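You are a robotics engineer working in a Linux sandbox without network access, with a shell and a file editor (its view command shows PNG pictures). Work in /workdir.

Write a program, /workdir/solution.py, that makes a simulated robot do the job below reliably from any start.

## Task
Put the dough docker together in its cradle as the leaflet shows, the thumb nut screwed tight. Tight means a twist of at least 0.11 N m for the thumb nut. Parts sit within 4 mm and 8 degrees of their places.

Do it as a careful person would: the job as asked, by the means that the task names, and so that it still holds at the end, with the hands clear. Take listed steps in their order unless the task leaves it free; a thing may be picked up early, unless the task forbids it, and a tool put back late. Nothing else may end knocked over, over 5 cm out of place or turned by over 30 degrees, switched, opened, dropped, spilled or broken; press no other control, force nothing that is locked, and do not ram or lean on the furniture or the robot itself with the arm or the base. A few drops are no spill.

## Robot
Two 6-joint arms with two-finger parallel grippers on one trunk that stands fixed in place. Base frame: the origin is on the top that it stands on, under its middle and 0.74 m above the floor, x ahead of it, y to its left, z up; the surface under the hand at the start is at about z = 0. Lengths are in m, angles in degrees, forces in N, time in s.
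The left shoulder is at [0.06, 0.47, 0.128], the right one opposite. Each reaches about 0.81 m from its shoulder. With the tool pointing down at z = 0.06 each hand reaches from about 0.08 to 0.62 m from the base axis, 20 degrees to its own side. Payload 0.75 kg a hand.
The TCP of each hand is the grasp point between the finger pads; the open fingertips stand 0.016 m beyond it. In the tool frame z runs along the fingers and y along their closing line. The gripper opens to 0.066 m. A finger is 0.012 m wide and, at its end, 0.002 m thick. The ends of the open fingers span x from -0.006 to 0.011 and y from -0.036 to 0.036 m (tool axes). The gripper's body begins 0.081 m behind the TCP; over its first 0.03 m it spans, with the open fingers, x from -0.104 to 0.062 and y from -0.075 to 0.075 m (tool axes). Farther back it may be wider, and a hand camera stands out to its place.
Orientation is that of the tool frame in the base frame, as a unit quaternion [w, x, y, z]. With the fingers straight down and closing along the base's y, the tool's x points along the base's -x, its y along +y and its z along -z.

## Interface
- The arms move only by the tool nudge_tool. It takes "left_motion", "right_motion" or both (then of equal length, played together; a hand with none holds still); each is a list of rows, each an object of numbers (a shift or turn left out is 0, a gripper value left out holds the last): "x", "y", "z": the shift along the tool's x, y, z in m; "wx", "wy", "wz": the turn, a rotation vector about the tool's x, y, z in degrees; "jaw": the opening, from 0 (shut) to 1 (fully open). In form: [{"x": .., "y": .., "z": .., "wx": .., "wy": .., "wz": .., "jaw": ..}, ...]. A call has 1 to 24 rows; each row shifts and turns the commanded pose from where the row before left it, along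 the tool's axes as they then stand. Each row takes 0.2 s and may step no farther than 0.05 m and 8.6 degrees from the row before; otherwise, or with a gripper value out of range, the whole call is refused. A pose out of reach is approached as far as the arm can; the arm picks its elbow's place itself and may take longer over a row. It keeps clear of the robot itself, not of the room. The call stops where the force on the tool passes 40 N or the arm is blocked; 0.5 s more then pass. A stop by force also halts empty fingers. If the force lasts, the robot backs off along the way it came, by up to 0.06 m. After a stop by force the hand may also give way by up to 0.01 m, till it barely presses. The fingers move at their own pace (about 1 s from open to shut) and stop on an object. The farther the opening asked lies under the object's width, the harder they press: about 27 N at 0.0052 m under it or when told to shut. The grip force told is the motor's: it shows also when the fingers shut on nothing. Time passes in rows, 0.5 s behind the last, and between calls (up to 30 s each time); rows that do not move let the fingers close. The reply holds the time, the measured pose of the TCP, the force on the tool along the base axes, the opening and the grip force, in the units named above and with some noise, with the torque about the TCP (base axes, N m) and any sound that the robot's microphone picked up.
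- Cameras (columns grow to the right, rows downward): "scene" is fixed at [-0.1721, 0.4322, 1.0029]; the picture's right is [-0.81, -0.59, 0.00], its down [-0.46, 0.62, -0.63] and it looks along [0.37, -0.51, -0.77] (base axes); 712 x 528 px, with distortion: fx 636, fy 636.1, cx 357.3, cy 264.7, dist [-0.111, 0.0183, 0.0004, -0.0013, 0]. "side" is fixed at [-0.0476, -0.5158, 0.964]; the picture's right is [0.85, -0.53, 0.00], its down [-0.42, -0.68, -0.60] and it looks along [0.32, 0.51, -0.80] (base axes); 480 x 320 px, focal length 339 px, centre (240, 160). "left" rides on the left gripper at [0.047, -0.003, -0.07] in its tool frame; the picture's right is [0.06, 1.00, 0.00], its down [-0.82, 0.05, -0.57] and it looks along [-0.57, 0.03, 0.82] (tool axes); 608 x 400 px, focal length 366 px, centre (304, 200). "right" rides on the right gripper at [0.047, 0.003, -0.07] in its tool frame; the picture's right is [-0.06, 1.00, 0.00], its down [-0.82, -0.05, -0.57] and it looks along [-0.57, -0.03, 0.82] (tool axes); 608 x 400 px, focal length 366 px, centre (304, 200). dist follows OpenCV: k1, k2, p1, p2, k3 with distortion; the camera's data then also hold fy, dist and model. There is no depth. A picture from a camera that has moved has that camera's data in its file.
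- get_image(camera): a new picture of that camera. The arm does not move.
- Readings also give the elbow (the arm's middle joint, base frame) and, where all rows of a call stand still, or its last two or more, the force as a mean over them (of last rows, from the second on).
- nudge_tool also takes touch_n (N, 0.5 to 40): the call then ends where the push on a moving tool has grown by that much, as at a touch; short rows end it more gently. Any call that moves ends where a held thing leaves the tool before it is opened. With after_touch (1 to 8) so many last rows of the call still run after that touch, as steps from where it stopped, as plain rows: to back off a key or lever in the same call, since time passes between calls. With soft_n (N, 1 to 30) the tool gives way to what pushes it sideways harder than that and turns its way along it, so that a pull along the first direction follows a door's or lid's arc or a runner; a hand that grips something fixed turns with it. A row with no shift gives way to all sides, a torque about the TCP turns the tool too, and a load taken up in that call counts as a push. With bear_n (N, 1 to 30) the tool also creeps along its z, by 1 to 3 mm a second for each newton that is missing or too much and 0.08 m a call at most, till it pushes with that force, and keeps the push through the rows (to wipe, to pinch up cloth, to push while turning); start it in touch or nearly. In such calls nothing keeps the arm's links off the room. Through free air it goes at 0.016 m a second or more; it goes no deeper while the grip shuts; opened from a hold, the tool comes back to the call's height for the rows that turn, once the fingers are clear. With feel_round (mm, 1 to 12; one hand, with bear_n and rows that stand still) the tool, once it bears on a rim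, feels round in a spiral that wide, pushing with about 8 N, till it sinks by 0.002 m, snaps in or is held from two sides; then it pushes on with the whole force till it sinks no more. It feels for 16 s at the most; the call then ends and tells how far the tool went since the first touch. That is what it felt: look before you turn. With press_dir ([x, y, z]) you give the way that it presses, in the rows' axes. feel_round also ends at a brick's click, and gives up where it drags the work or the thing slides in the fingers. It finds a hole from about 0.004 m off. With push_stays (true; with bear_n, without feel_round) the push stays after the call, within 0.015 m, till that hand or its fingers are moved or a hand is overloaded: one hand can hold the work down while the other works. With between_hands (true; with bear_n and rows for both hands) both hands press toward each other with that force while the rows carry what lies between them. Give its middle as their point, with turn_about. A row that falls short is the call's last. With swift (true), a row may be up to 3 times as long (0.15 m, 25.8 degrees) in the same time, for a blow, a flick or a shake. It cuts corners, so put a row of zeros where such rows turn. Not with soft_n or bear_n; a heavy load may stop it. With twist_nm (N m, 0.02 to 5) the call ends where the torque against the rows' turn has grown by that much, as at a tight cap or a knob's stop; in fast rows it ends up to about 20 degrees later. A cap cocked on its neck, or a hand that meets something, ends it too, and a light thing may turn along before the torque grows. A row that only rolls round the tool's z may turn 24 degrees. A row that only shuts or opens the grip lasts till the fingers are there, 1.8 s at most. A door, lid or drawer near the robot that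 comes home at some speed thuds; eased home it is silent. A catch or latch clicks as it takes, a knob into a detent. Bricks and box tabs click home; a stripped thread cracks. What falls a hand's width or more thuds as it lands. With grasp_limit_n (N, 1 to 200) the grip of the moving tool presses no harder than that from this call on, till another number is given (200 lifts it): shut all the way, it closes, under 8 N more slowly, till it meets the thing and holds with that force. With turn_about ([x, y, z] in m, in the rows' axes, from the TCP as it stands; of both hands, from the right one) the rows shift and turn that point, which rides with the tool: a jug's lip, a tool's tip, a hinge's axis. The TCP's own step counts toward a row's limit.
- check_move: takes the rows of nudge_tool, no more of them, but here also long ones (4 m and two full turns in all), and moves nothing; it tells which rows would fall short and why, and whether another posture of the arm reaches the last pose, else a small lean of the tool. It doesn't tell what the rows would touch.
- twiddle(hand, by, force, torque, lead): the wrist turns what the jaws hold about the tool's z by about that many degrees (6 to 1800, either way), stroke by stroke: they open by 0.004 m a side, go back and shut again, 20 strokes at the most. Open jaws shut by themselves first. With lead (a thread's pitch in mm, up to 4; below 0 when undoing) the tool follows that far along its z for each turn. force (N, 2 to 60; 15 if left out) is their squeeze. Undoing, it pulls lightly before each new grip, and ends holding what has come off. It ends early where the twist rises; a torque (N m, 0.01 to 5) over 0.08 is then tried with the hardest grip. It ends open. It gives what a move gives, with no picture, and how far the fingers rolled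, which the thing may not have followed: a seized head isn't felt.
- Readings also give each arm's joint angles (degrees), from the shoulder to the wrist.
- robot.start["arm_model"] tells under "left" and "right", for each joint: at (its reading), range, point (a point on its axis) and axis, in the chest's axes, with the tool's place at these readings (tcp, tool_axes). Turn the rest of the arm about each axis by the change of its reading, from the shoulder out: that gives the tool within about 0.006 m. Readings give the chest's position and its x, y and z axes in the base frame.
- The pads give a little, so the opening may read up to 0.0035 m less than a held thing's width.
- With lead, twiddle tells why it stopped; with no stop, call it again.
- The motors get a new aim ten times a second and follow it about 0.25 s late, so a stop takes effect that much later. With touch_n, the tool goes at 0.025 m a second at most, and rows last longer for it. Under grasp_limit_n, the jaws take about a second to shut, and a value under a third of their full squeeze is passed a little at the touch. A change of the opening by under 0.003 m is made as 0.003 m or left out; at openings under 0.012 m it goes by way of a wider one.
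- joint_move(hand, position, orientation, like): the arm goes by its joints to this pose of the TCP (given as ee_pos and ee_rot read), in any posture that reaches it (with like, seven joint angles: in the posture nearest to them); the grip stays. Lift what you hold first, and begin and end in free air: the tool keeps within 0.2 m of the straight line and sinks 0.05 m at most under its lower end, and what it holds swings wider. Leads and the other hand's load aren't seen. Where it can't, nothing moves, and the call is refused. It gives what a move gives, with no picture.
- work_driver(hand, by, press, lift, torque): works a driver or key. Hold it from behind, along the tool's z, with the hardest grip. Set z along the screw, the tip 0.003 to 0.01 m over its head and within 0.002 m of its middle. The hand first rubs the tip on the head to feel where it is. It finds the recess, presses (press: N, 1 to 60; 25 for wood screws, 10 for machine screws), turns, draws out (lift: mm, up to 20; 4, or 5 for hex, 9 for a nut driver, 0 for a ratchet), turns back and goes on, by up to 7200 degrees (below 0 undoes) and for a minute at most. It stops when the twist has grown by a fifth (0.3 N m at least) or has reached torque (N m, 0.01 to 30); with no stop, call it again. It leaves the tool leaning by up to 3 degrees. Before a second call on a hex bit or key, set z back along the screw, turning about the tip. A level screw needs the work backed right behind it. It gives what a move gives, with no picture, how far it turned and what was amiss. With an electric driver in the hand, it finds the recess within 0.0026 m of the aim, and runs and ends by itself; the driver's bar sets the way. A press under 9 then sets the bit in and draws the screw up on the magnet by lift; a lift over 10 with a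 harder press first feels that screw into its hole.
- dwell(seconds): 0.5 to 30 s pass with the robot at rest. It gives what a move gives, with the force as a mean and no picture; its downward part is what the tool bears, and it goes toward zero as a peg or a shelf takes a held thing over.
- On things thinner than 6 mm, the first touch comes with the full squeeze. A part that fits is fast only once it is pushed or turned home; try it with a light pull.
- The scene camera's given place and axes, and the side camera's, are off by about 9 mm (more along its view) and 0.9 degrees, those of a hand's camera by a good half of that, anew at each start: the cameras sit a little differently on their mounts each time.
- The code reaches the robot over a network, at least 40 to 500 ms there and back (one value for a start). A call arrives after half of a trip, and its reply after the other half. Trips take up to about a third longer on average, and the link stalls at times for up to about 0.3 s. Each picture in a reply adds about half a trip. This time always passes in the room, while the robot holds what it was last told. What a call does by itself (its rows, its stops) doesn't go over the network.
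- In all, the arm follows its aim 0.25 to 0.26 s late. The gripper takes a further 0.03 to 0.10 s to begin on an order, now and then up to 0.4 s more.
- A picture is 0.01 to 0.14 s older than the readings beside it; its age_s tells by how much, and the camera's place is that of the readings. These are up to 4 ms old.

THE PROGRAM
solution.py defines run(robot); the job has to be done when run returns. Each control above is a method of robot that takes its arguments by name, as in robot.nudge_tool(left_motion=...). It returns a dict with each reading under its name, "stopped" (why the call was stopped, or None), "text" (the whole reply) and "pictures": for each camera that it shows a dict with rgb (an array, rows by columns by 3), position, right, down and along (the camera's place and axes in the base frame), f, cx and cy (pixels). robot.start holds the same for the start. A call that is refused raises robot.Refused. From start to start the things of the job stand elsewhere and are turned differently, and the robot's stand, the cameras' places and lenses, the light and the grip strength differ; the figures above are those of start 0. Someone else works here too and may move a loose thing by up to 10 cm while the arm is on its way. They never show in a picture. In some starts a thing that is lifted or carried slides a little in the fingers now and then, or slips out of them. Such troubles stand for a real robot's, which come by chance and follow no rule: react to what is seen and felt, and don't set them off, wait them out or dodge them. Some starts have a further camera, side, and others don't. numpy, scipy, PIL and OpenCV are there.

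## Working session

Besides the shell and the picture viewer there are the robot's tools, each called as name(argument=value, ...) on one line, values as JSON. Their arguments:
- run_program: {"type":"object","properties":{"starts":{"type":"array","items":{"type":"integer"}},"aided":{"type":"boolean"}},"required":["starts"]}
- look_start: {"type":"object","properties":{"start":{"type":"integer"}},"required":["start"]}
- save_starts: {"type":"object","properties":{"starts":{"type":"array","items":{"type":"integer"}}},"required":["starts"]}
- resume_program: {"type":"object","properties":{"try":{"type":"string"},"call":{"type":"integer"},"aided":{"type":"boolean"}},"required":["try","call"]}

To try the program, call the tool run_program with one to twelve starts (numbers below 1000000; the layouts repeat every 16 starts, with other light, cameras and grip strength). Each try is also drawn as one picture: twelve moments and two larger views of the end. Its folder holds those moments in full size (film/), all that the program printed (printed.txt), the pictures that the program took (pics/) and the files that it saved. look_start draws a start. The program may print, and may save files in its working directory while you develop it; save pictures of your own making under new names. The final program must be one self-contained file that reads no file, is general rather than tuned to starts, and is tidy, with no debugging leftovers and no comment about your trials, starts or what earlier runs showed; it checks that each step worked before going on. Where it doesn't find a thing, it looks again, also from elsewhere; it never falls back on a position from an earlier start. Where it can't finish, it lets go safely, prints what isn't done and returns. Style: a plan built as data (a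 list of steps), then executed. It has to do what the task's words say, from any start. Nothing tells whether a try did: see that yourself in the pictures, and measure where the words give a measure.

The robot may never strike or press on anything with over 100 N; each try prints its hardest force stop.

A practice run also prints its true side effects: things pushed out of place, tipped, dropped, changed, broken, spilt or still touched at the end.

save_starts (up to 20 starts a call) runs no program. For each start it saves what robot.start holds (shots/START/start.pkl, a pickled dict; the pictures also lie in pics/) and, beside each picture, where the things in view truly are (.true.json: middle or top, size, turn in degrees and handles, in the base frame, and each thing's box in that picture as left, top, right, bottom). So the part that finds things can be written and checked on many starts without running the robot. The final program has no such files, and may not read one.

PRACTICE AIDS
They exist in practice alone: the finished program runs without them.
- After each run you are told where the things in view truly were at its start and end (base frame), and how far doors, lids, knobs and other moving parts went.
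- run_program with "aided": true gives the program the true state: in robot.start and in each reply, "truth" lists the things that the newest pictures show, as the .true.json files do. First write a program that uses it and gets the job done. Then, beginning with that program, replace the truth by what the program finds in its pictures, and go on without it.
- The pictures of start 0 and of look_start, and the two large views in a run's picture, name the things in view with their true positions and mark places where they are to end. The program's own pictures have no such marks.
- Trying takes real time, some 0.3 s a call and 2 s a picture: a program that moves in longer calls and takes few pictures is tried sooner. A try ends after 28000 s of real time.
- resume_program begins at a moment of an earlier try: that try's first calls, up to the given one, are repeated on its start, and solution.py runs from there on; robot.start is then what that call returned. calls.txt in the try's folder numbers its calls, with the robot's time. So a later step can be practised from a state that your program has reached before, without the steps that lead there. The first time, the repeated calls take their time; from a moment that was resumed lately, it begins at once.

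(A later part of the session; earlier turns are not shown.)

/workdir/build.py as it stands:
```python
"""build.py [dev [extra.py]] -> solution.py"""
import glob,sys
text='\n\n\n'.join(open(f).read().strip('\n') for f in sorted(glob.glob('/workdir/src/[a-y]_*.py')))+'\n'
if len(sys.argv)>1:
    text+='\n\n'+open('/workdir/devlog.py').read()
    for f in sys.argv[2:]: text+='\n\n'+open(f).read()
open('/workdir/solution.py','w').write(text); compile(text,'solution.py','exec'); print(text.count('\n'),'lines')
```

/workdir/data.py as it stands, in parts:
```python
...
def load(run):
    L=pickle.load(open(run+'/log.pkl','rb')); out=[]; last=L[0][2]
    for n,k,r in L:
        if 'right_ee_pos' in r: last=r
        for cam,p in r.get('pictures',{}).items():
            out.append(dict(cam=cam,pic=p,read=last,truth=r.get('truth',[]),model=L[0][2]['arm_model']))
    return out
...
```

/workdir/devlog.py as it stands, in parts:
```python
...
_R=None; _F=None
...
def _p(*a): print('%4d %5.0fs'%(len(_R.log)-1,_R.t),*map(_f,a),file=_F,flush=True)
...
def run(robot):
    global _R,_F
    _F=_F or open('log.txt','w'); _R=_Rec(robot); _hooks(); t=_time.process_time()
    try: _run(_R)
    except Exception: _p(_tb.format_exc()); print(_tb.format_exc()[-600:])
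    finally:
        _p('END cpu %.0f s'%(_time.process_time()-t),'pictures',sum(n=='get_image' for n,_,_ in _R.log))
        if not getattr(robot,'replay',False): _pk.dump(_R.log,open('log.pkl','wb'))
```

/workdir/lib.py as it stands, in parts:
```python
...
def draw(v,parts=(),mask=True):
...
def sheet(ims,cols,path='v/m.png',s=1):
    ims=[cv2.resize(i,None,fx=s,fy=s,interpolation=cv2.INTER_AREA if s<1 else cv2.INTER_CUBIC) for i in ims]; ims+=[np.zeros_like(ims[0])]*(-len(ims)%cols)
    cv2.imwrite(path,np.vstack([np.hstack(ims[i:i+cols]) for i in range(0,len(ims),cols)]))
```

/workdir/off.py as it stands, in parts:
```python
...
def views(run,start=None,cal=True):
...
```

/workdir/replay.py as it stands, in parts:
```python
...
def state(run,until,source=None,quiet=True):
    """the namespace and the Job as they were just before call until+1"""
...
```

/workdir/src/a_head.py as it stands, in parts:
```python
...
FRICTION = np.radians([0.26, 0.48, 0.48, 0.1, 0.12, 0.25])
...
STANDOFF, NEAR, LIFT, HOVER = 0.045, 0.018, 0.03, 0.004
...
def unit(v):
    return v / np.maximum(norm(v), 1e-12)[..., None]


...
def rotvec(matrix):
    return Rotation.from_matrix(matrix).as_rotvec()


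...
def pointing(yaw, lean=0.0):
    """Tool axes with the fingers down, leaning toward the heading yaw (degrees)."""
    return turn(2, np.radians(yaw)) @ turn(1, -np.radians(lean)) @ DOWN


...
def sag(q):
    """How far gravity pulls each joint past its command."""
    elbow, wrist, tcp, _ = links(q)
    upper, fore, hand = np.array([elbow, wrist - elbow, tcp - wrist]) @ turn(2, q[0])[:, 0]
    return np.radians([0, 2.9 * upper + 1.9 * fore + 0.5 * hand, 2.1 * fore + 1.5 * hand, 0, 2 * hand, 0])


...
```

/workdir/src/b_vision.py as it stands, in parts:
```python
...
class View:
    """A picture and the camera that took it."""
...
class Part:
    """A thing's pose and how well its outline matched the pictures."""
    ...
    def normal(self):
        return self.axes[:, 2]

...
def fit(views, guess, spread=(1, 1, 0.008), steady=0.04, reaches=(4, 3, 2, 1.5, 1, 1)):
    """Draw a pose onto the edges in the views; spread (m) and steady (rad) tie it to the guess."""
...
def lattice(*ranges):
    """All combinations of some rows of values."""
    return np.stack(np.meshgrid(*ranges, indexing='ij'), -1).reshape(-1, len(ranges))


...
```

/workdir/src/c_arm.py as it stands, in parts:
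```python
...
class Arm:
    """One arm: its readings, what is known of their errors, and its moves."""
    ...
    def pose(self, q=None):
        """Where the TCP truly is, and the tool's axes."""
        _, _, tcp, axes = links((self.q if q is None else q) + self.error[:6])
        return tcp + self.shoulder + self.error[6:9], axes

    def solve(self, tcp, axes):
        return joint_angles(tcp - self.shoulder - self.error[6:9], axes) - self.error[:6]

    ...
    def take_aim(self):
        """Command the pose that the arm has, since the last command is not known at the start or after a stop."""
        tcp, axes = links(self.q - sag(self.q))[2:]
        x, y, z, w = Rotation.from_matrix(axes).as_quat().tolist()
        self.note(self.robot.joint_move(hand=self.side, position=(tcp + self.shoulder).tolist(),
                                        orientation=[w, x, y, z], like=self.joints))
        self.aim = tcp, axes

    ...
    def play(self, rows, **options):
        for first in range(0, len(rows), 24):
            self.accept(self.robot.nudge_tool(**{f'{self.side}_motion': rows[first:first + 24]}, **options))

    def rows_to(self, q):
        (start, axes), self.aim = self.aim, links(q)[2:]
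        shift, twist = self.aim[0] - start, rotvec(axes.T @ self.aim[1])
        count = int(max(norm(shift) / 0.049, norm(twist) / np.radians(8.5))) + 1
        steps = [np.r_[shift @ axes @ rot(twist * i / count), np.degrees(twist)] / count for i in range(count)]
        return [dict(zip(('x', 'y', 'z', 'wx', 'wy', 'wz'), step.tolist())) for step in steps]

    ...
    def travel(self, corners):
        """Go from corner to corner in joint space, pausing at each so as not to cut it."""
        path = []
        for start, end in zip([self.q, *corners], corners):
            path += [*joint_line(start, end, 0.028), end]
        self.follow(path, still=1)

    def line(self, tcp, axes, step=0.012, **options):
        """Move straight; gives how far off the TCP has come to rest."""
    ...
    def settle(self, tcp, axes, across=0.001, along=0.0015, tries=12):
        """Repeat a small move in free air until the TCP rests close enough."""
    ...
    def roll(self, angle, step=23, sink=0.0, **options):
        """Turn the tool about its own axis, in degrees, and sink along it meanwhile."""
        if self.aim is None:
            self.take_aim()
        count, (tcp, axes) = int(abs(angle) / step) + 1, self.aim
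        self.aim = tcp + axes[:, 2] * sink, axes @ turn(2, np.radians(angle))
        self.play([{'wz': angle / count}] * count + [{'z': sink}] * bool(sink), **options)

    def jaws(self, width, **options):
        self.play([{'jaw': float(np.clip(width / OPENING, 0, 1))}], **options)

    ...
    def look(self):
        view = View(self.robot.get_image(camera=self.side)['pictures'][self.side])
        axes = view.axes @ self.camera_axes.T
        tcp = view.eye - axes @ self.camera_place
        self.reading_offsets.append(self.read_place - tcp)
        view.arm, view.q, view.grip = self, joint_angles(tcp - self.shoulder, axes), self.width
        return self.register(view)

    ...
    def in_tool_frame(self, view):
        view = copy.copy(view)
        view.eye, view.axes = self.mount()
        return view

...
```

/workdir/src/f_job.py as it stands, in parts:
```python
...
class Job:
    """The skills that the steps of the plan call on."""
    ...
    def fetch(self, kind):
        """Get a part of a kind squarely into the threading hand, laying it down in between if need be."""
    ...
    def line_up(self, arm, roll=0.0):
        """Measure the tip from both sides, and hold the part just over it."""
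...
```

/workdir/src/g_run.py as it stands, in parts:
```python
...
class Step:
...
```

```bash
cd /workdir && cut -c1-170 runs/010_start1/log.txt | head -150
```

```text
  40    85s survey foot [285.1 -37.9 0.0] yaw 0.433 q 0.529 [([0.381, -0.04, 0.095], 0)]
  40    85s left [-0.2 0.4 0.1 2.0 1.0 -2.2] [0.8 -1.3 0.7] [-0.1 0.2 -0.1] [5.2 -0.7 -3.2]
  40    85s right [0.8 0.0 -0.1 -1.3 -1.0 2.1] [-0.8 1.3 0.4] [-0.1 0.2 0.1] [-7.7 2.5 9.1]
  40    85s loose n(377,-140)0.91 s(360,37)0.97 w(446,156)0.97 w(479,-228)0.93 s(464,-337)0.86 w(353,168)0.97 s(306,241)0.95 s(252,122)0.96 w(230,221)0.94 b(211,29)0.95 s
  44   104s sight right [376.6 -140.6 23.6] q 0.838 [0.0 0.0] err[-0.4 2.4 0.6] tilt 0 yaw 118.0 cost 0.019 lean 0
  46   106s sight right [376.7 -140.5 23.3] q 0.799 [-0.0 -0.0] err[-0.3 2.5 0.3] tilt 0 yaw 118.0 cost 0.036 lean 0
  47   108s settle [0.2 -0.2 -0.5] 1
  48   109s   line [0.1 1.0 1.9] F [0.3 -0.3 1.4]
  50   110s settle [1.0 0.4 0.9] 2
  52   113s   line [-0.2 0.4 -2.4] F [0.0 -0.5 -2.1]
  53   113s held [-1.0 0.3 9.7] [0.7 0.9] q 0.764 w 26.500
  58   124s held [-1.1 0.3 9.9] [1.0 -0.1] q 0.977 w 26.500
  58   124s tip [284.1 -37.3 175.2] q 0.818 off [-1.0 0.5] [([0.381, -0.04, 0.095], 0)]
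  61   128s settle [0.3 0.1 1.2] 2
  62   128s held [-1.0 0.2 9.9] [1.3 -0.5] q 0.956 w 26.500
  63   130s 0.001 roll -137.1 [0.0 0.2 0.6] F [2.0 3.3 0.4] T 0.040 26.500 29.300
  64   130s 0.004 roll -137.2 [0.3 0.2 -2.9] F [3.0 4.1 2.0] T -0.020 26.500 28.900
  65   132s 0.007 roll -137.2 [0.2 0.0 -2.9] F [1.5 3.0 5.2] T -0.040 26.500 28.900
  66   132s [([0.285, -0.04, 0.181], -82.0, 0), ([0.38, -0.04, 0.095], -90.0, 0)]
  67   133s turn roll -38.0 [-1.0 0.4 -3.1] F [0.3 1.6 1.8] T 0.080 26.500 29.100
  68   135s turn roll 62.0 [-2.6 0.7 -3.6] F [1.3 1.7 -0.8] T 0.040 26.500 29.100
  69   137s turn roll 162.1 [-1.5 0.6 -3.2] F [1.5 1.4 -0.3] T 0.050 26.500 29.100
  70   137s [([0.285, -0.04, 0.18], -22.0, 0), ([0.38, -0.04, 0.095], -90.0, 0)]
  71   138s open roll 162.7 [-0.2 -0.5 -3.4] F [0.3 0.4 0.1] T -0.010 35.900 0.000
  72   142s back roll -136.6 [-0.6 0.0 -3.6] F [1.0 1.3 0.1] T -0.060 35.900 0.200
  72   142s settle [-0.6 -0.2 -0.4] 0
  72   142s down roll -136.6 [-0.6 0.0 -3.6] F [1.0 1.3 0.1] T -0.060 35.900 0.200
  73   143s shut roll -137.2 [-0.6 -0.2 -3.6] F [0.5 1.7 1.5] T -0.040 27.300 4.800
  74   145s turn roll -38.0 [-1.4 -0.6 -3.8] F [0.9 0.1 -0.6] T 0.070 27.300 4.700
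  75   146s turn roll 62.2 [-1.6 -0.1 -3.9] F [0.0 1.7 0.2] T 0.030 27.300 4.700
  76   148s turn roll 161.9 [-1.0 -0.1 -4.1] F [1.4 2.0 0.9] T 0.050 27.300 4.500
  77   148s [([0.285, -0.04, 0.179], 39.0, 0), ([0.38, -0.04, 0.095], -90.0, 0)]
  78   149s open roll 162.5 [-0.6 -1.8 -4.2] F [-1.2 -0.9 -1.2] T 0.020 36.300 0.100
  79   153s back roll -136.3 [-1.4 -1.7 -3.9] F [-0.4 -0.6 -0.3] T 0.010 36.300 0.000
  81   154s settle [0.0 -1.1 -0.4] 2
  81   154s down roll -137.3 [-0.3 1.0 -4.6] F [1.1 1.0 0.3] T 0.000 36.300 0.000
  82   156s shut roll -137.3 [-0.4 -0.1 -7.1] F [-0.8 -2.4 0.6] T 0.040 27.700 3.900
  83   158s turn roll -38.1 [-1.1 1.1 -7.7] F [0.4 0.1 0.3] T 0.060 27.700 3.800
  84   159s turn roll 61.8 [-1.4 1.6 -8.0] F [0.7 2.6 2.1] T 0.060 27.700 3.700
  85   161s turn roll 161.6 [0.0 1.0 -8.0] F [0.4 1.6 -0.2] T 0.050 27.700 4.200
  86   161s [([0.286, -0.039, 0.178], 102.0, 0), ([0.381, -0.04, 0.095], -90.0, 0)]
  87   162s open roll 162.1 [0.0 1.0 -8.2] F [-0.1 1.4 0.4] T 0.010 35.500 0.200
  88   166s back roll -136.8 [-0.3 0.1 -9.1] F [0.8 -0.5 -0.1] T -0.030 35.500 0.000
  91   168s settle [-0.0 0.4 -0.1] 3
  91   168s down roll -137.2 [0.1 -0.4 -5.9] F [-0.8 -0.7 -1.6] T 0.000 35.500 0.100
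  92   170s shut roll -137.2 [0.8 0.5 -3.0] F [2.0 2.0 0.3] T -0.010 27.700 4.700
  93   172s turn roll -38.2 [0.0 0.4 -2.9] F [-0.4 -1.3 0.0] T 0.040 27.700 5.000
  94   173s turn roll 62.0 [-0.5 1.2 -2.2] F [0.8 1.4 0.7] T 0.030 27.700 5.800
  95   175s turn roll 162.0 [0.6 1.3 -1.9] F [1.2 1.5 0.8] T 0.060 27.700 5.100
  96   175s [([0.287, -0.039, 0.179], 162.0, 1), ([0.381, -0.04, 0.096], -90.0, 1)]
  97   176s open roll 162.4 [0.7 0.5 -1.7] F [0.1 -0.6 -1.6] T 0.060 36.700 0.100
  98   180s back roll -136.3 [0.8 1.1 -1.3] F [0.5 3.1 1.3] T -0.010 36.700 0.100
  99   181s settle [-0.3 0.2 0.4] 1
  99   181s down roll -137.1 [-0.2 -0.3 -7.4] F [0.7 1.6 1.0] T -0.040 36.700 0.000
 100   182s shut roll -137.3 [-0.3 -0.2 -7.6] F [0.9 2.6 3.4] T 0.010 27.300 7.400
 101   184s turn roll -38.3 [-1.2 -1.1 -7.5] F [-0.4 -0.6 -0.2] T 0.100 27.300 6.900
 102   185s turn roll 61.8 [-1.4 -0.1 -7.9] F [0.0 0.7 0.5] T 0.030 27.300 6.700
 103   187s turn roll 161.7 [-1.1 -0.4 -8.0] F [-0.1 -0.1 0.1] T 0.040 27.300 7.000
 104   187s [([0.285, -0.04, 0.176], -136.0, 0), ([0.38, -0.04, 0.095], -90.0, 0)]
 105   188s open roll 162.1 [-1.2 -0.4 -8.1] F [0.4 -1.4 1.0] T 0.060 36.300 0.100
 106   192s back roll -136.6 [-1.4 -1.3 -8.7] F [-0.3 -1.2 -0.7] T -0.050 36.300 0.100
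 107   193s settle [-0.4 -0.7 -1.5] 1
 107   193s down roll -137.1 [-0.6 0.5 -6.5] F [-2.4 -2.4 -1.3] T -0.080 36.300 0.100
 108   195s shut roll -137.4 [0.3 0.9 -5.5] F [-1.5 -2.4 0.9] T -0.030 27.300 5.700
 109   196s turn roll -38.1 [-0.3 1.1 -5.6] F [-1.3 -2.3 0.6] T 0.040 27.300 5.400
 110   198s turn roll 61.8 [-1.4 1.5 -5.4] F [-2.0 -2.9 0.4] T 0.060 27.300 5.400
 111   200s turn roll 161.8 [0.1 1.5 -5.1] F [-1.2 -1.9 -0.4] T 0.040 27.300 5.500
 112   200s [([0.286, -0.04, 0.176], -75.0, 1), ([0.381, -0.04, 0.096], -90.0, 1)]
 113   201s open roll 162.2 [-0.2 2.0 -5.1] F [0.3 0.0 0.1] T 0.030 36.300 0.000
 114   204s back roll -137.0 [0.4 1.3 -4.9] F [-0.7 -2.5 -1.5] T -0.040 36.300 0.100
 115   206s settle [0.3 -0.5 -0.7] 1
 115   206s down roll -137.3 [0.2 0.6 -8.3] F [1.4 3.0 1.2] T 0.020 36.300 0.000
 116   207s shut roll -137.3 [-0.7 -1.0 -9.0] F [0.3 -1.0 -0.4] T -0.020 27.700 4.600
 117   209s turn roll -38.5 [-0.1 -0.5 -9.1] F [-0.8 0.2 -0.8] T 0.070 27.700 4.200
 118   210s turn roll 61.7 [0.1 -0.6 -9.4] F [0.5 2.6 2.0] T 0.030 27.700 4.400
 119   212s turn roll 161.5 [-0.3 -0.1 -9.8] F [1.1 0.5 -0.2] T 0.060 27.700 4.000
 120   212s [([0.286, -0.039, 0.174], -14.0, 0), ([0.381, -0.04, 0.095], -90.0, 0)]
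 121   213s open roll 162.1 [-0.4 -0.8 -9.8] F [1.2 0.7 -0.3] T 0.040 35.900 0.100
 122   217s back roll -137.0 [0.4 -2.0 -9.5] F [-1.2 -0.9 -1.7] T -0.010 35.900 0.100
 124   218s settle [0.5 -0.4 -0.5] 2
 124   218s down roll -137.3 [0.4 0.5 -9.6] F [0.2 -0.2 -0.8] T 0.010 35.900 0.100
 125   220s shut roll -137.2 [-0.6 1.4 -9.5] F [-0.5 2.1 0.4] T -0.010 27.300 4.100
 126   221s turn roll -38.0 [-1.0 0.5 -9.3] F [0.1 -0.6 0.5] T 0.140 27.700 6.100
 127   223s turn roll 62.5 [-7.9 4.4 -9.3] F [-2.3 0.3 -0.3] T 0.040 25.000 3.200
 128   226s STOPPED stopped in row 5 (right hand): the held thing left the tool; the commanded pose is now the measured one
 128   226s TROUBLE the right arm stopped: stopped in row 5 (right hand): the held thing left the tool; the commanded pose is now the measured one
 128   226s RECOVER [([0.381, -0.04, 0.095], 0)]
 135   243s TROUBLE the nut does not show in the fingers
 135   243s RECOVER [([0.381, -0.042, 0.095], 2)]
 135   243s SEARCH nut
 244   516s TROUBLE the right arm is held up
 244   516s END cpu 28 s pictures 55
```

```bash
cd /workdir && python - <<'EOF'
import cv2,glob,numpy as np
fs=sorted(glob.glob('runs/010_start0/pics/*_right.png'))[1:8]
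ims=[cv2.imread(f) for f in fs]
sh=np.percentile([i.max(2) for i in ims],80,axis=0).clip(35,100); ims.append(np.dstack([((sh-35)/65*255).astype(np.uint8)]*3)); ims.append(ims[0]*0)
cv2.imwrite('v/m.png',cv2.resize(np.vstack([np.hstack(ims[i:i+3]) for i in(0,3,6)]),None,fx=.75,fy=.75,interpolation=cv2.INTER_AREA))
EOF
```

```text
(no output)
```

View /workdir/v/m.png

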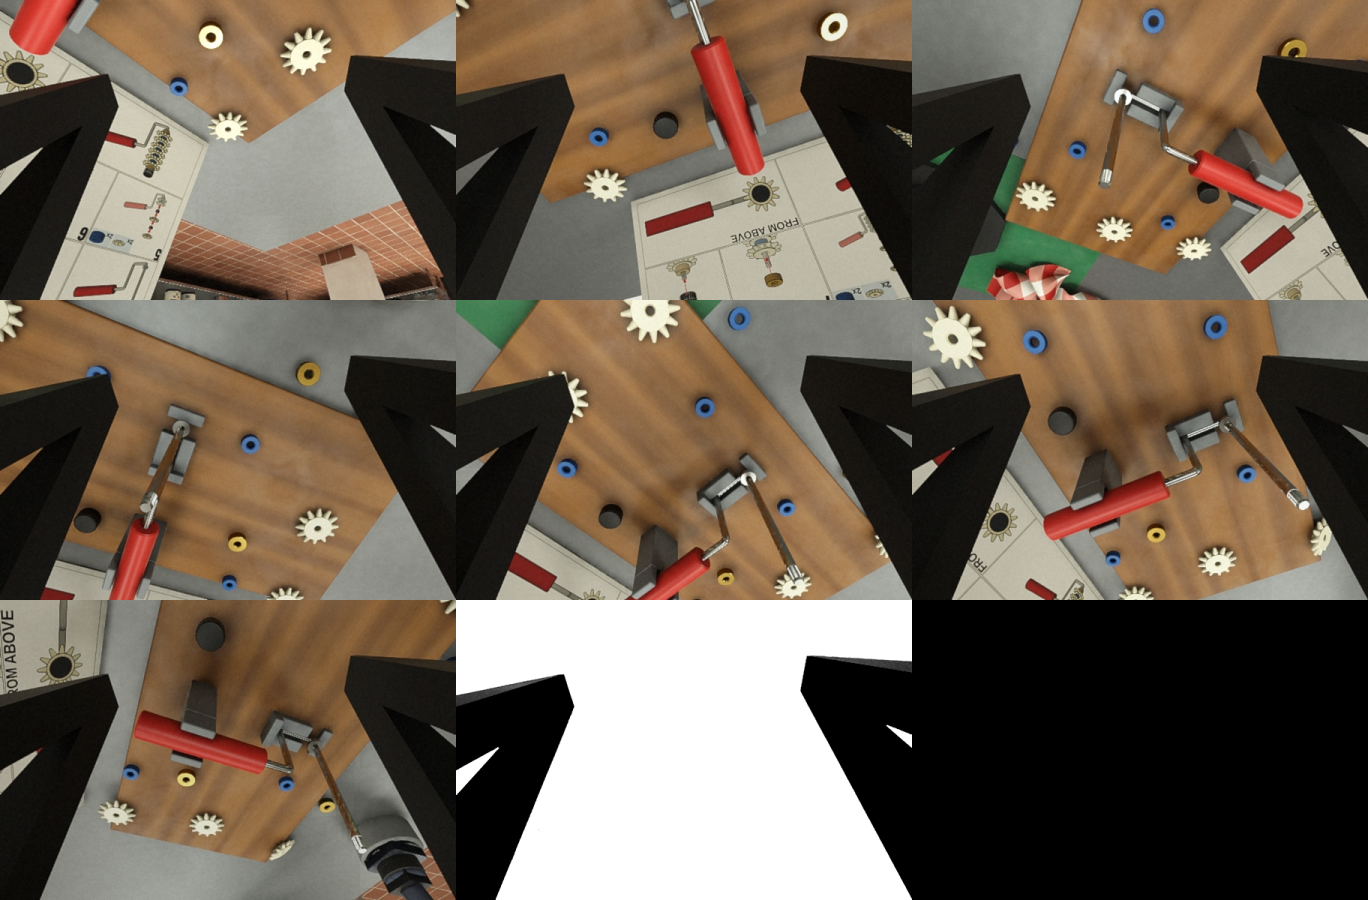

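```bash
cd /workdir && export OMP_NUM_THREADS=1 && cat > t31.py <<'EOF'
from replay import *
G,job,V=state('runs/010_start0',37)
globals().update({k:v for k,v in G.items() if not k.startswith('_') and k not in('run',)})
import lib
arm=job.arms[1]; views=[v for v in V.values() if v.arm is arm][:7]; print(len(views),[v.grip for v in views],arm.camera_shift)
still = arm.in_tool_frame(views[0])
shade = np.percentile([view.soft.max(2) for view in views], 80, axis=0).clip(35, 100)
still.soft, still.free = np.dstack([shade.astype(np.float32)] * 3), np.ones_like(still.free)
guesses = [Part('fingers', shift, np.eye(3)) for shift in lattice(*[(-0.007, 0, 0.007)] * 3)]
R=sorted((fit([still], guess, (1, 1, 1), 0.003, (10, 6, 4, 2, 1, 1)) for guess in guesses),key=lambda p:-p.quality)
for r in R[:6]: print(r.quality,r.centre*1e3,np.degrees(rotvec(r.axes)))
still.soft=still.soft*2
lib.sheet([lib.draw(still,R[:1])],1,s=2)
EOF
python t31.py
```

```text
Traceback (most recent call last):
  File "/workdir/t31.py", line 2, in <module>
    G,job,V=state('runs/010_start0',37)
            ~~~~~^^^^^^^^^^^^^^^^^^^^^^
  File "/workdir/replay.py", line 25, in state
    views={}; look=G['Arm'].look; rb=Replay(run,until)
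                                     ~~~~~~^^^^^^^^^^^
  File "/workdir/replay.py", line 8, in __init__
    s.run,s.until=run,until; s.L=pickle.load(open(run+'/log.pkl','rb')); s.i=0; s.start=s.L[0][2]
                                             ~~~~^^^^^^^^^^^^^^^^^^^^^
FileNotFoundError: [Errno 2] No such file or directory: 'runs/010_start0/log.pkl'
```

View /workdir/v/m.png

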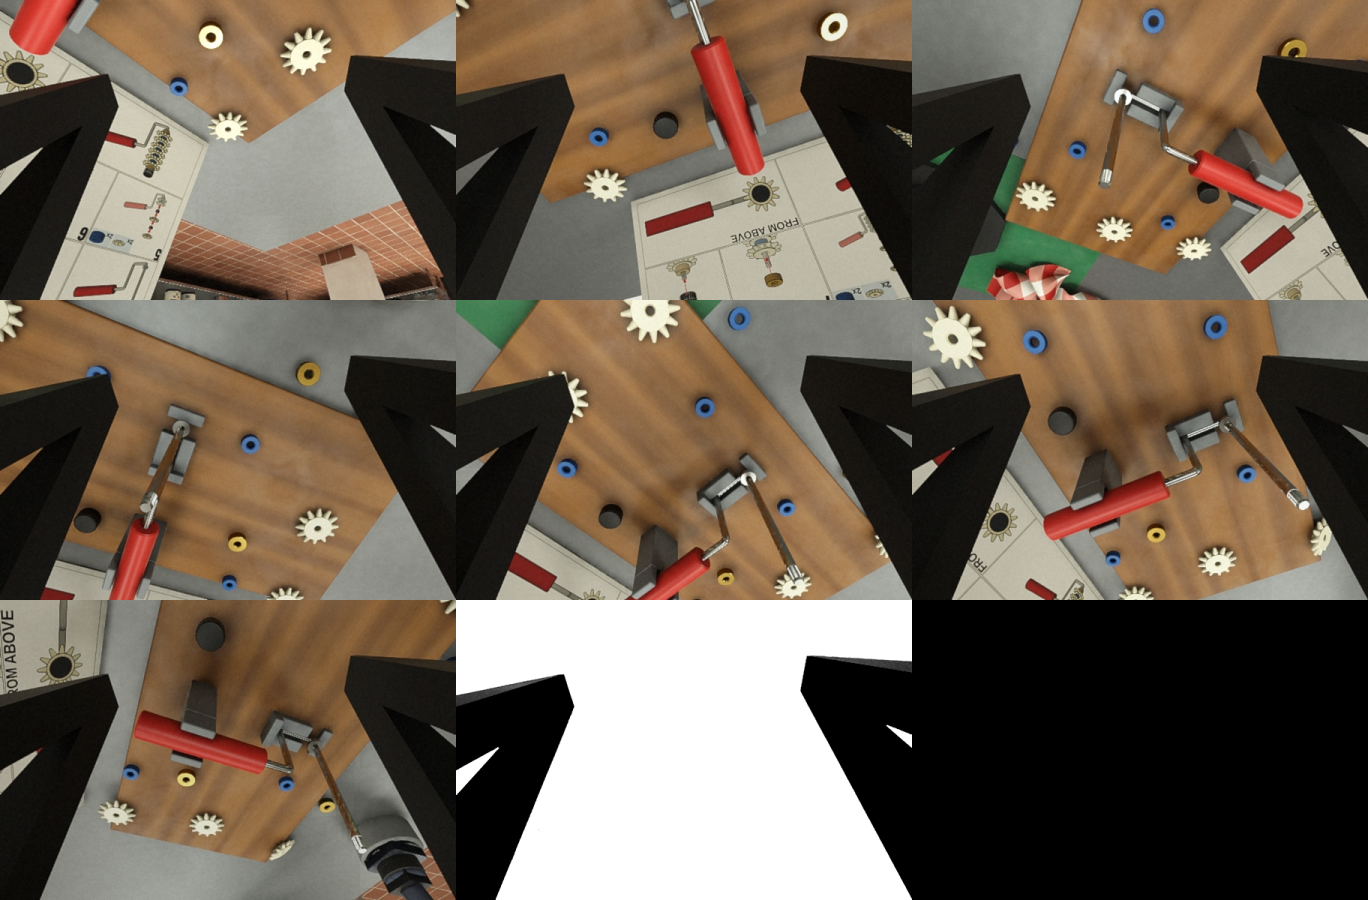

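```bash
cd /workdir && export OMP_NUM_THREADS=1 && sed -i "s/if not getattr(robot,'replay',False): /if getattr(robot,'replay',False) is not True: /" devlog.py && cat > t31.py <<'EOF'
from lib import *
import json
S=pickle.load(open('shots/0/start.pkl','rb')); arm=Arm(types.SimpleNamespace(start=S),'right')
views=[]
for f in sorted(glob.glob('runs/010_start0/pics/*_right.png'))[1:8]:
    views.append(View({**S['pictures']['right'],'rgb':cv2.imread(f)[...,::-1]}))
print({k:v for k,v in S['pictures']['right'].items() if k!='rgb'}, open(f[:-3]+'json').read())
still = arm.in_tool_frame(views[0])
shade = np.percentile([view.soft.max(2) for view in views], 80, axis=0).clip(35, 100)
still.soft, still.free = np.dstack([shade.astype(np.float32)] * 3), np.ones_like(still.free)
guesses = [Part('fingers', shift, np.eye(3)) for shift in lattice(*[(-0.007, 0, 0.007)] * 3)]
R=sorted((fit([still], guess, (1, 1, 1), 0.003, (10, 6, 4, 2, 1, 1)) for guess in guesses),key=lambda p:-p.quality)
for r in R[:6]: print(r.quality,r.centre*1e3,np.degrees(rotvec(r.axes)))
still.soft=still.soft*2
sheet([draw(still,R[:1])],1,s=2)
EOF
python t31.py
```

```text
{'position': array([ 0.3052, -0.4077,  0.3677]), 'right': array([ 0.0591,  0.9982, -0.0064]), 'down': array([ 0.828 , -0.0455,  0.5589]), 'along': array([ 0.5576, -0.0384, -0.8293]), 'f': 366.1, 'cx': 304.0, 'cy': 200.0, 'age_s': 0.044} {"position": [0.4155, -0.2954, 0.317], "right": [-0.9309, -0.3654, -0.0005], "down": [-0.2996, 0.7621, 0.5739], "along": [-0.2093, 0.5344, -0.8189], "f": 366.1, "cx": 304.0, "cy": 200.0, "age_s": 0.041}
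0.44481660727930283 [ 12.6291   1.0968 -12.506 ] [0.0113 0.0841 1.4624]
0.4350378161950132 [ 12.5085   1.5168 -12.5751] [-0.0138  0.0915 -3.2488]
0.4115925368501108 [10.5616  5.4346 -2.6242] [ 0.0694 -0.049  -0.8716]
0.4099625948260288 [10.55   -2.2166 -5.058 ] [0.0275 0.056  0.2276]
0.4054370275852334 [11.0059  3.5938 -7.1631] [-0.0814  0.0994 -2.6413]
0.404629375818679 [ 9.3533 -2.9527 -3.5216] [0.067  0.0799 0.7577]
```

View /workdir/v/m.png

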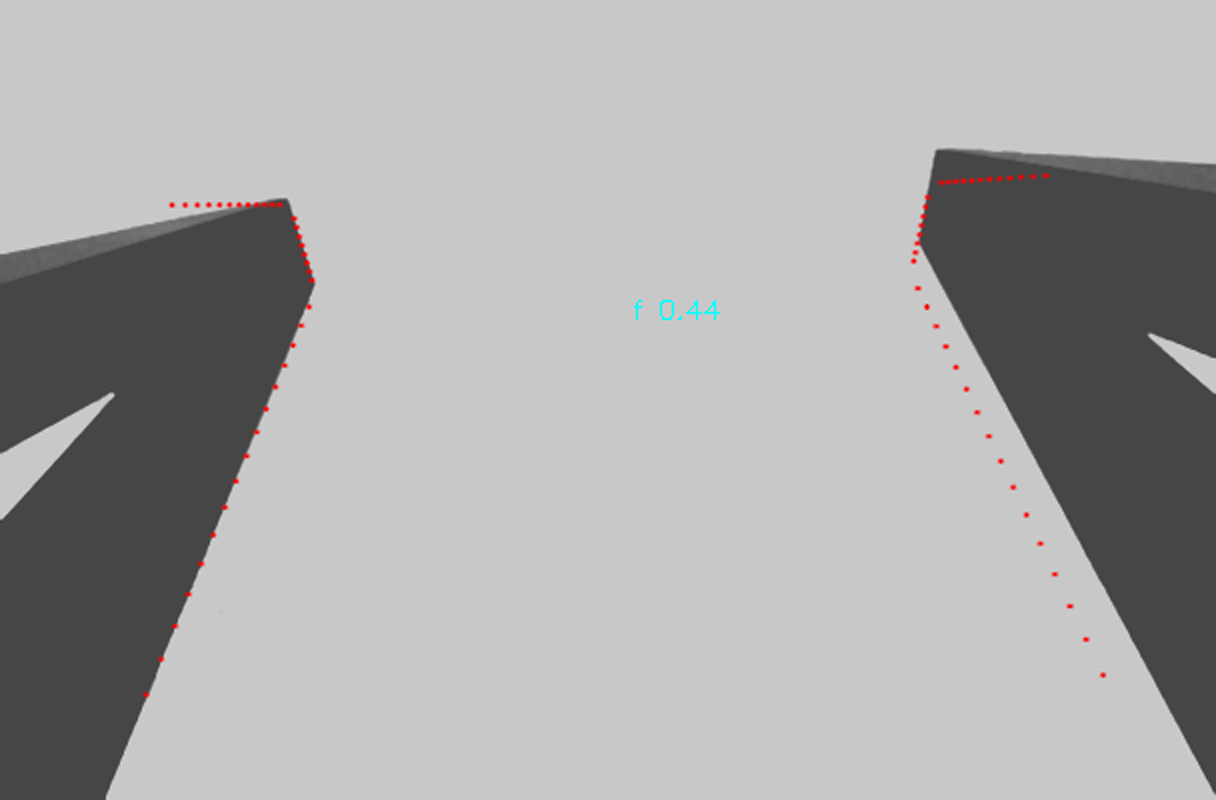

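```bash
cd /workdir && export OMP_NUM_THREADS=1 && python - <<'EOF'
s=open('src/c_arm.py').read()
s=s.replace("""        guesses = [Part('fingers', shift, np.eye(3)) for shift in lattice(*[(-0.007, 0, 0.007)] * 3)]
""","""        shifts = lattice(*[np.linspace(-0.013, 0.013, 5)] * 2, np.linspace(-0.03, 0.03, 9)) @ still.axes.T
        guesses = [Part('fingers', shift, np.eye(3)) for shift in shifts]
""")
open('src/c_arm.py','w').write(s)
s=open('t31.py').read().replace("for shift in lattice(*[(-0.007, 0, 0.007)] * 3)]","for shift in lattice(*[np.linspace(-0.013, 0.013, 5)] * 2, np.linspace(-0.03, 0.03, 9)) @ still.axes.T]").replace("print({k","0 and print({k")
open('t31.py','w').write(s)
EOF
time python t31.py
cat > x_creep.py <<'EOF'
def _creep(s):
    arm=s.arms[1]; rng=np.random.default_rng(1); D=[]
    s.arms[0].travel([s.arms[0].home]); arm.travel([arm.home])
    for base in ([0.28,-0.06,0.25],[0.35,-0.25,0.12]):
        base=np.array(base); ax=pointing(40); arm.travel([arm.solve(base,ax)])
        for i in range(36):
            q=arm.solve(base+rng.normal(size=3)*(0.002 if i%2 else 0.005),ax); q0=arm.q; way=np.sign(q-q0); mode=i%3
            cmd=q-sag(q)+FRICTION*way*(mode>0); rows=arm.rows_to(cmd)
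            if mode==2: cmd=q-sag(q); rows+=[{'x':0.0}]+arm.rows_to(cmd)
            arm.play(rows); Q=[(_R.t,arm.q)]
            for j in range(3):
                arm.play([{'x':0.0}]*(1+2*j)); Q.append((_R.t,arm.q))
            D.append((mode,q0,q,cmd,Q))
    _pk.dump(D,open('creep.pkl','wb'))
def _nut(s):
    scene=s.scene
    arm=s.fetch('nut'); pose=s.line_up(arm,-2.6); axle=unit(scene.tip-scene.foot)
    def st(tag): _p(tag,'roll %.1f'%np.degrees(arm.q[5]),(arm.pose()[0]-pose.tcp+axle*HOVER)*1e3,'F',arm.force,'T',arm.torque[2],arm.width*1e3,_R.log[-1][2][arm.side+'_gripper_force'])
    def truth():
        arm.look(); _p([(t['centre'],t['yaw'],t['tilt']) for t in _R.truth if 'nut' in t['name'] or 'frame' in t['name']])
    for d in (0.001,0.004,0.007):
        arm.line(pose.tcp-axle*(HOVER+d),pose.axes,0.003); st(d)
    truth()
    for i in range(10):
        try: arm.roll(290,23 if i<5 else 6,twist_nm=0.08); st('turn')
        except Trouble:
            st('stop'); _p(_R.log[-1][2]['text'][:300].replace('\n','|')); break
        truth()
        arm.jaws(0.036); arm.roll(-290)
        arm.settle(pose.tcp-axle*(HOVER+0.004+0.001*min(i,7)),pose.axes,tries=3); st('down')
        arm.jaws(0); st('shut')
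    truth(); arm.take_aim(); st('aim')
    for j in range(24):
        arm.roll(1.5,1.1); arm.play([{'x':0.0}]*4); st('slow')
        if j%4==3: truth()
    arm.jaws(0.036); st('open'); truth()
def make_plan(): return [Step('survey',Job.survey,tries=2),Step('creep',_creep,tries=1),Step('nut',_nut,tries=1)]
EOF
python build.py dev x_creep.py
```

```text
0.6678169112061899 [ 14.7875   1.2521 -12.8849] [ 0.0118 -0.2779 -0.9304]
0.6528962886280225 [ 14.7709   1.2882 -12.975 ] [ 0.0237 -0.2723 -0.867 ]
0.6129016267981489 [ 14.6917   1.2554 -13.4011] [ 0.0133 -0.2397 -0.9313]
0.6070438637075424 [ 14.6962   1.3733 -12.7576] [ 0.0607 -0.2218 -0.8365]
0.5891175439115597 [ 14.369    0.1063 -15.5989] [-0.1578 -0.0865 -2.8827]
0.5826939436056464 [ 14.3782   1.2499 -15.3243] [ 0.0061 -0.1204 -0.9765]
1587 lines
real	0m1.636s
user	0m1.503s
sys	0m0.064s
```

run_program(starts=[0,4], aided=true)

```text
start 0: the program ran to its end; ended at 743 s after 463 calls; force stops 0; side effects: none; picture: runs/011_start0/film.png
truly, at the start (base frame, m): end bush middle [0.136, -0.032, 0.005], turned 54.0 degrees; pin wheel middle [0.156, 0.085, 0.017], turned 90.0 degrees; wheel spacer middle [0.132, -0.276, 0.005], turned -88.0 degrees; pin wheel middle [0.305, 0.065, 0.019], turned -69.0 degrees; wheel spacer middle [0.229, -0.062, 0.019], turned -172.0 degrees; pin wheel middle [0.444, 0.086, 0.019], turned -80.0 degrees; wheel spacer middle [0.216, -0.236, 0.019], turned -42.0 degrees; pin wheel middle [0.191, -0.341, 0.019], turned -128.0 degrees; wheel spacer middle [0.381, -0.294, 0.019], turned -92.0 degrees; pin wheel middle [0.318, -0.349, 0.019], turned -60.0 degrees; wheel spacer middle [0.438, -0.006, 0.019], turned -124.0 degrees; pin wheel middle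 [0.449, -0.327, 0.019], turned 86.0 degrees; end bush middle [0.365, -0.023, 0.019], turned 29.0 degrees; thumb nut middle [0.397, -0.214, 0.023], turned -86.0 degrees; docker frame middle [0.331, -0.14, 0.095], turned -90.0 degrees; napkin middle [0.311, -0.608, 0.02], its own corners [[0.301, -0.514, 0.0], [0.172, -0.622, 0.023], [0.398, -0.751, 0.0], [0.419, -0.629, 0.005]], 40% lying open
truly, at the end (base frame, m): end bush middle [0.136, -0.032, 0.005], turned 54.0 degrees; pin wheel middle [0.155, 0.085, 0.017], turned 90.0 degrees; wheel spacer middle [0.132, -0.276, 0.005], turned -88.0 degrees; pin wheel middle [0.305, 0.065, 0.019], turned -69.0 degrees; wheel spacer middle [0.229, -0.062, 0.019], turned -172.0 degrees; pin wheel middle [0.444, 0.086, 0.019], turned -80.0 degrees; wheel spacer middle [0.216, -0.236, 0.019], turned -42.0 degrees; pin wheel middle [0.191, -0.341, 0.019], turned -128.0 degrees; wheel spacer middle [0.381, -0.294, 0.019], turned -92.0 degrees; pin wheel middle [0.318, -0.349, 0.019], turned -60.0 degrees; wheel spacer middle [0.438, -0.006, 0.019], turned -124.0 degrees; pin wheel middle [0.449, -0.327, 0.019], turned 86.0 degrees; end bush middle [0.365, -0.023, 0.019], turned 29.0 degrees; thumb nut middle [0.235, -0.137, 0.173], turned 44.0 degrees; docker frame middle [0.33, -0.139, 0.095], turned -91.0 degrees; docker board middle [0.305, -0.14, 0.054], turned -90.0 degrees
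The dough docker is assembled.

start 4: the program ran to its end; ended at 733 s after 472 calls; force stops 0; side effects: none; picture: runs/011_start4/film.png
truly, at the start (base frame, m): end bush middle [0.22, -0.158, 0.019], turned 119.0 degrees; pin wheel middle [0.219, 0.158, 0.019], turned 17.0 degrees; wheel spacer middle [0.176, -0.037, 0.005], turned -176.0 degrees; pin wheel middle [0.355, 0.165, 0.019], turned -69.0 degrees; wheel spacer middle [0.434, -0.329, 0.011], turned -23.0 degrees; pin wheel middle [0.465, 0.122, 0.019], turned -56.0 degrees; wheel spacer middle [0.316, 0.008, 0.019], turned 136.0 degrees; pin wheel middle [0.344, -0.345, 0.009], turned 155.0 degrees; wheel spacer middle [0.458, -0.104, 0.019], turned -76.0 degrees; pin wheel middle [0.355, -0.245, 0.019], turned -27.0 degrees; wheel spacer middle [0.407, -0.146, 0.019], turned 11.0 degrees; pin wheel middle [0.451, -0.209, 0.019], turned -177.0 degrees; end bush middle [0.481, 0.047, 0.019], turned 75.0 degrees; thumb nut middle [0.379, -0.099, 0.023], turned -139.0 degrees; docker frame middle [0.381, -0.04, 0.095], turned -90.0 degrees; docker board middle [0.355, -0.04, 0.054], turned -90.0 degrees
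truly, at the end (base frame, m): end bush middle [0.22, -0.158, 0.019], turned 119.0 degrees; pin wheel middle [0.219, 0.158, 0.019], turned 17.0 degrees; wheel spacer middle [0.176, -0.037, 0.005], turned -176.0 degrees; pin wheel middle [0.355, 0.165, 0.019], turned -69.0 degrees; wheel spacer middle [0.433, -0.329, 0.011], turned -24.0 degrees; pin wheel middle [0.465, 0.122, 0.019], turned -56.0 degrees; wheel spacer middle [0.316, 0.008, 0.019], turned 136.0 degrees; pin wheel middle [0.344, -0.346, 0.009], turned 155.0 degrees; wheel spacer middle [0.458, -0.104, 0.019], turned -76.0 degrees; pin wheel middle [0.355, -0.245, 0.019], turned -27.0 degrees; wheel spacer middle [0.407, -0.146, 0.019], turned 11.0 degrees; pin wheel middle [0.451, -0.209, 0.019], turned -177.0 degrees; end bush middle [0.481, 0.047, 0.019], turned 75.0 degrees; thumb nut middle [0.285, -0.038, 0.173], turned -12.0 degrees; docker frame middle [0.381, -0.04, 0.095], turned -91.0 degrees; docker board middle [0.355, -0.04, 0.054], turned -90.0 degrees
The dough docker is assembled.
```

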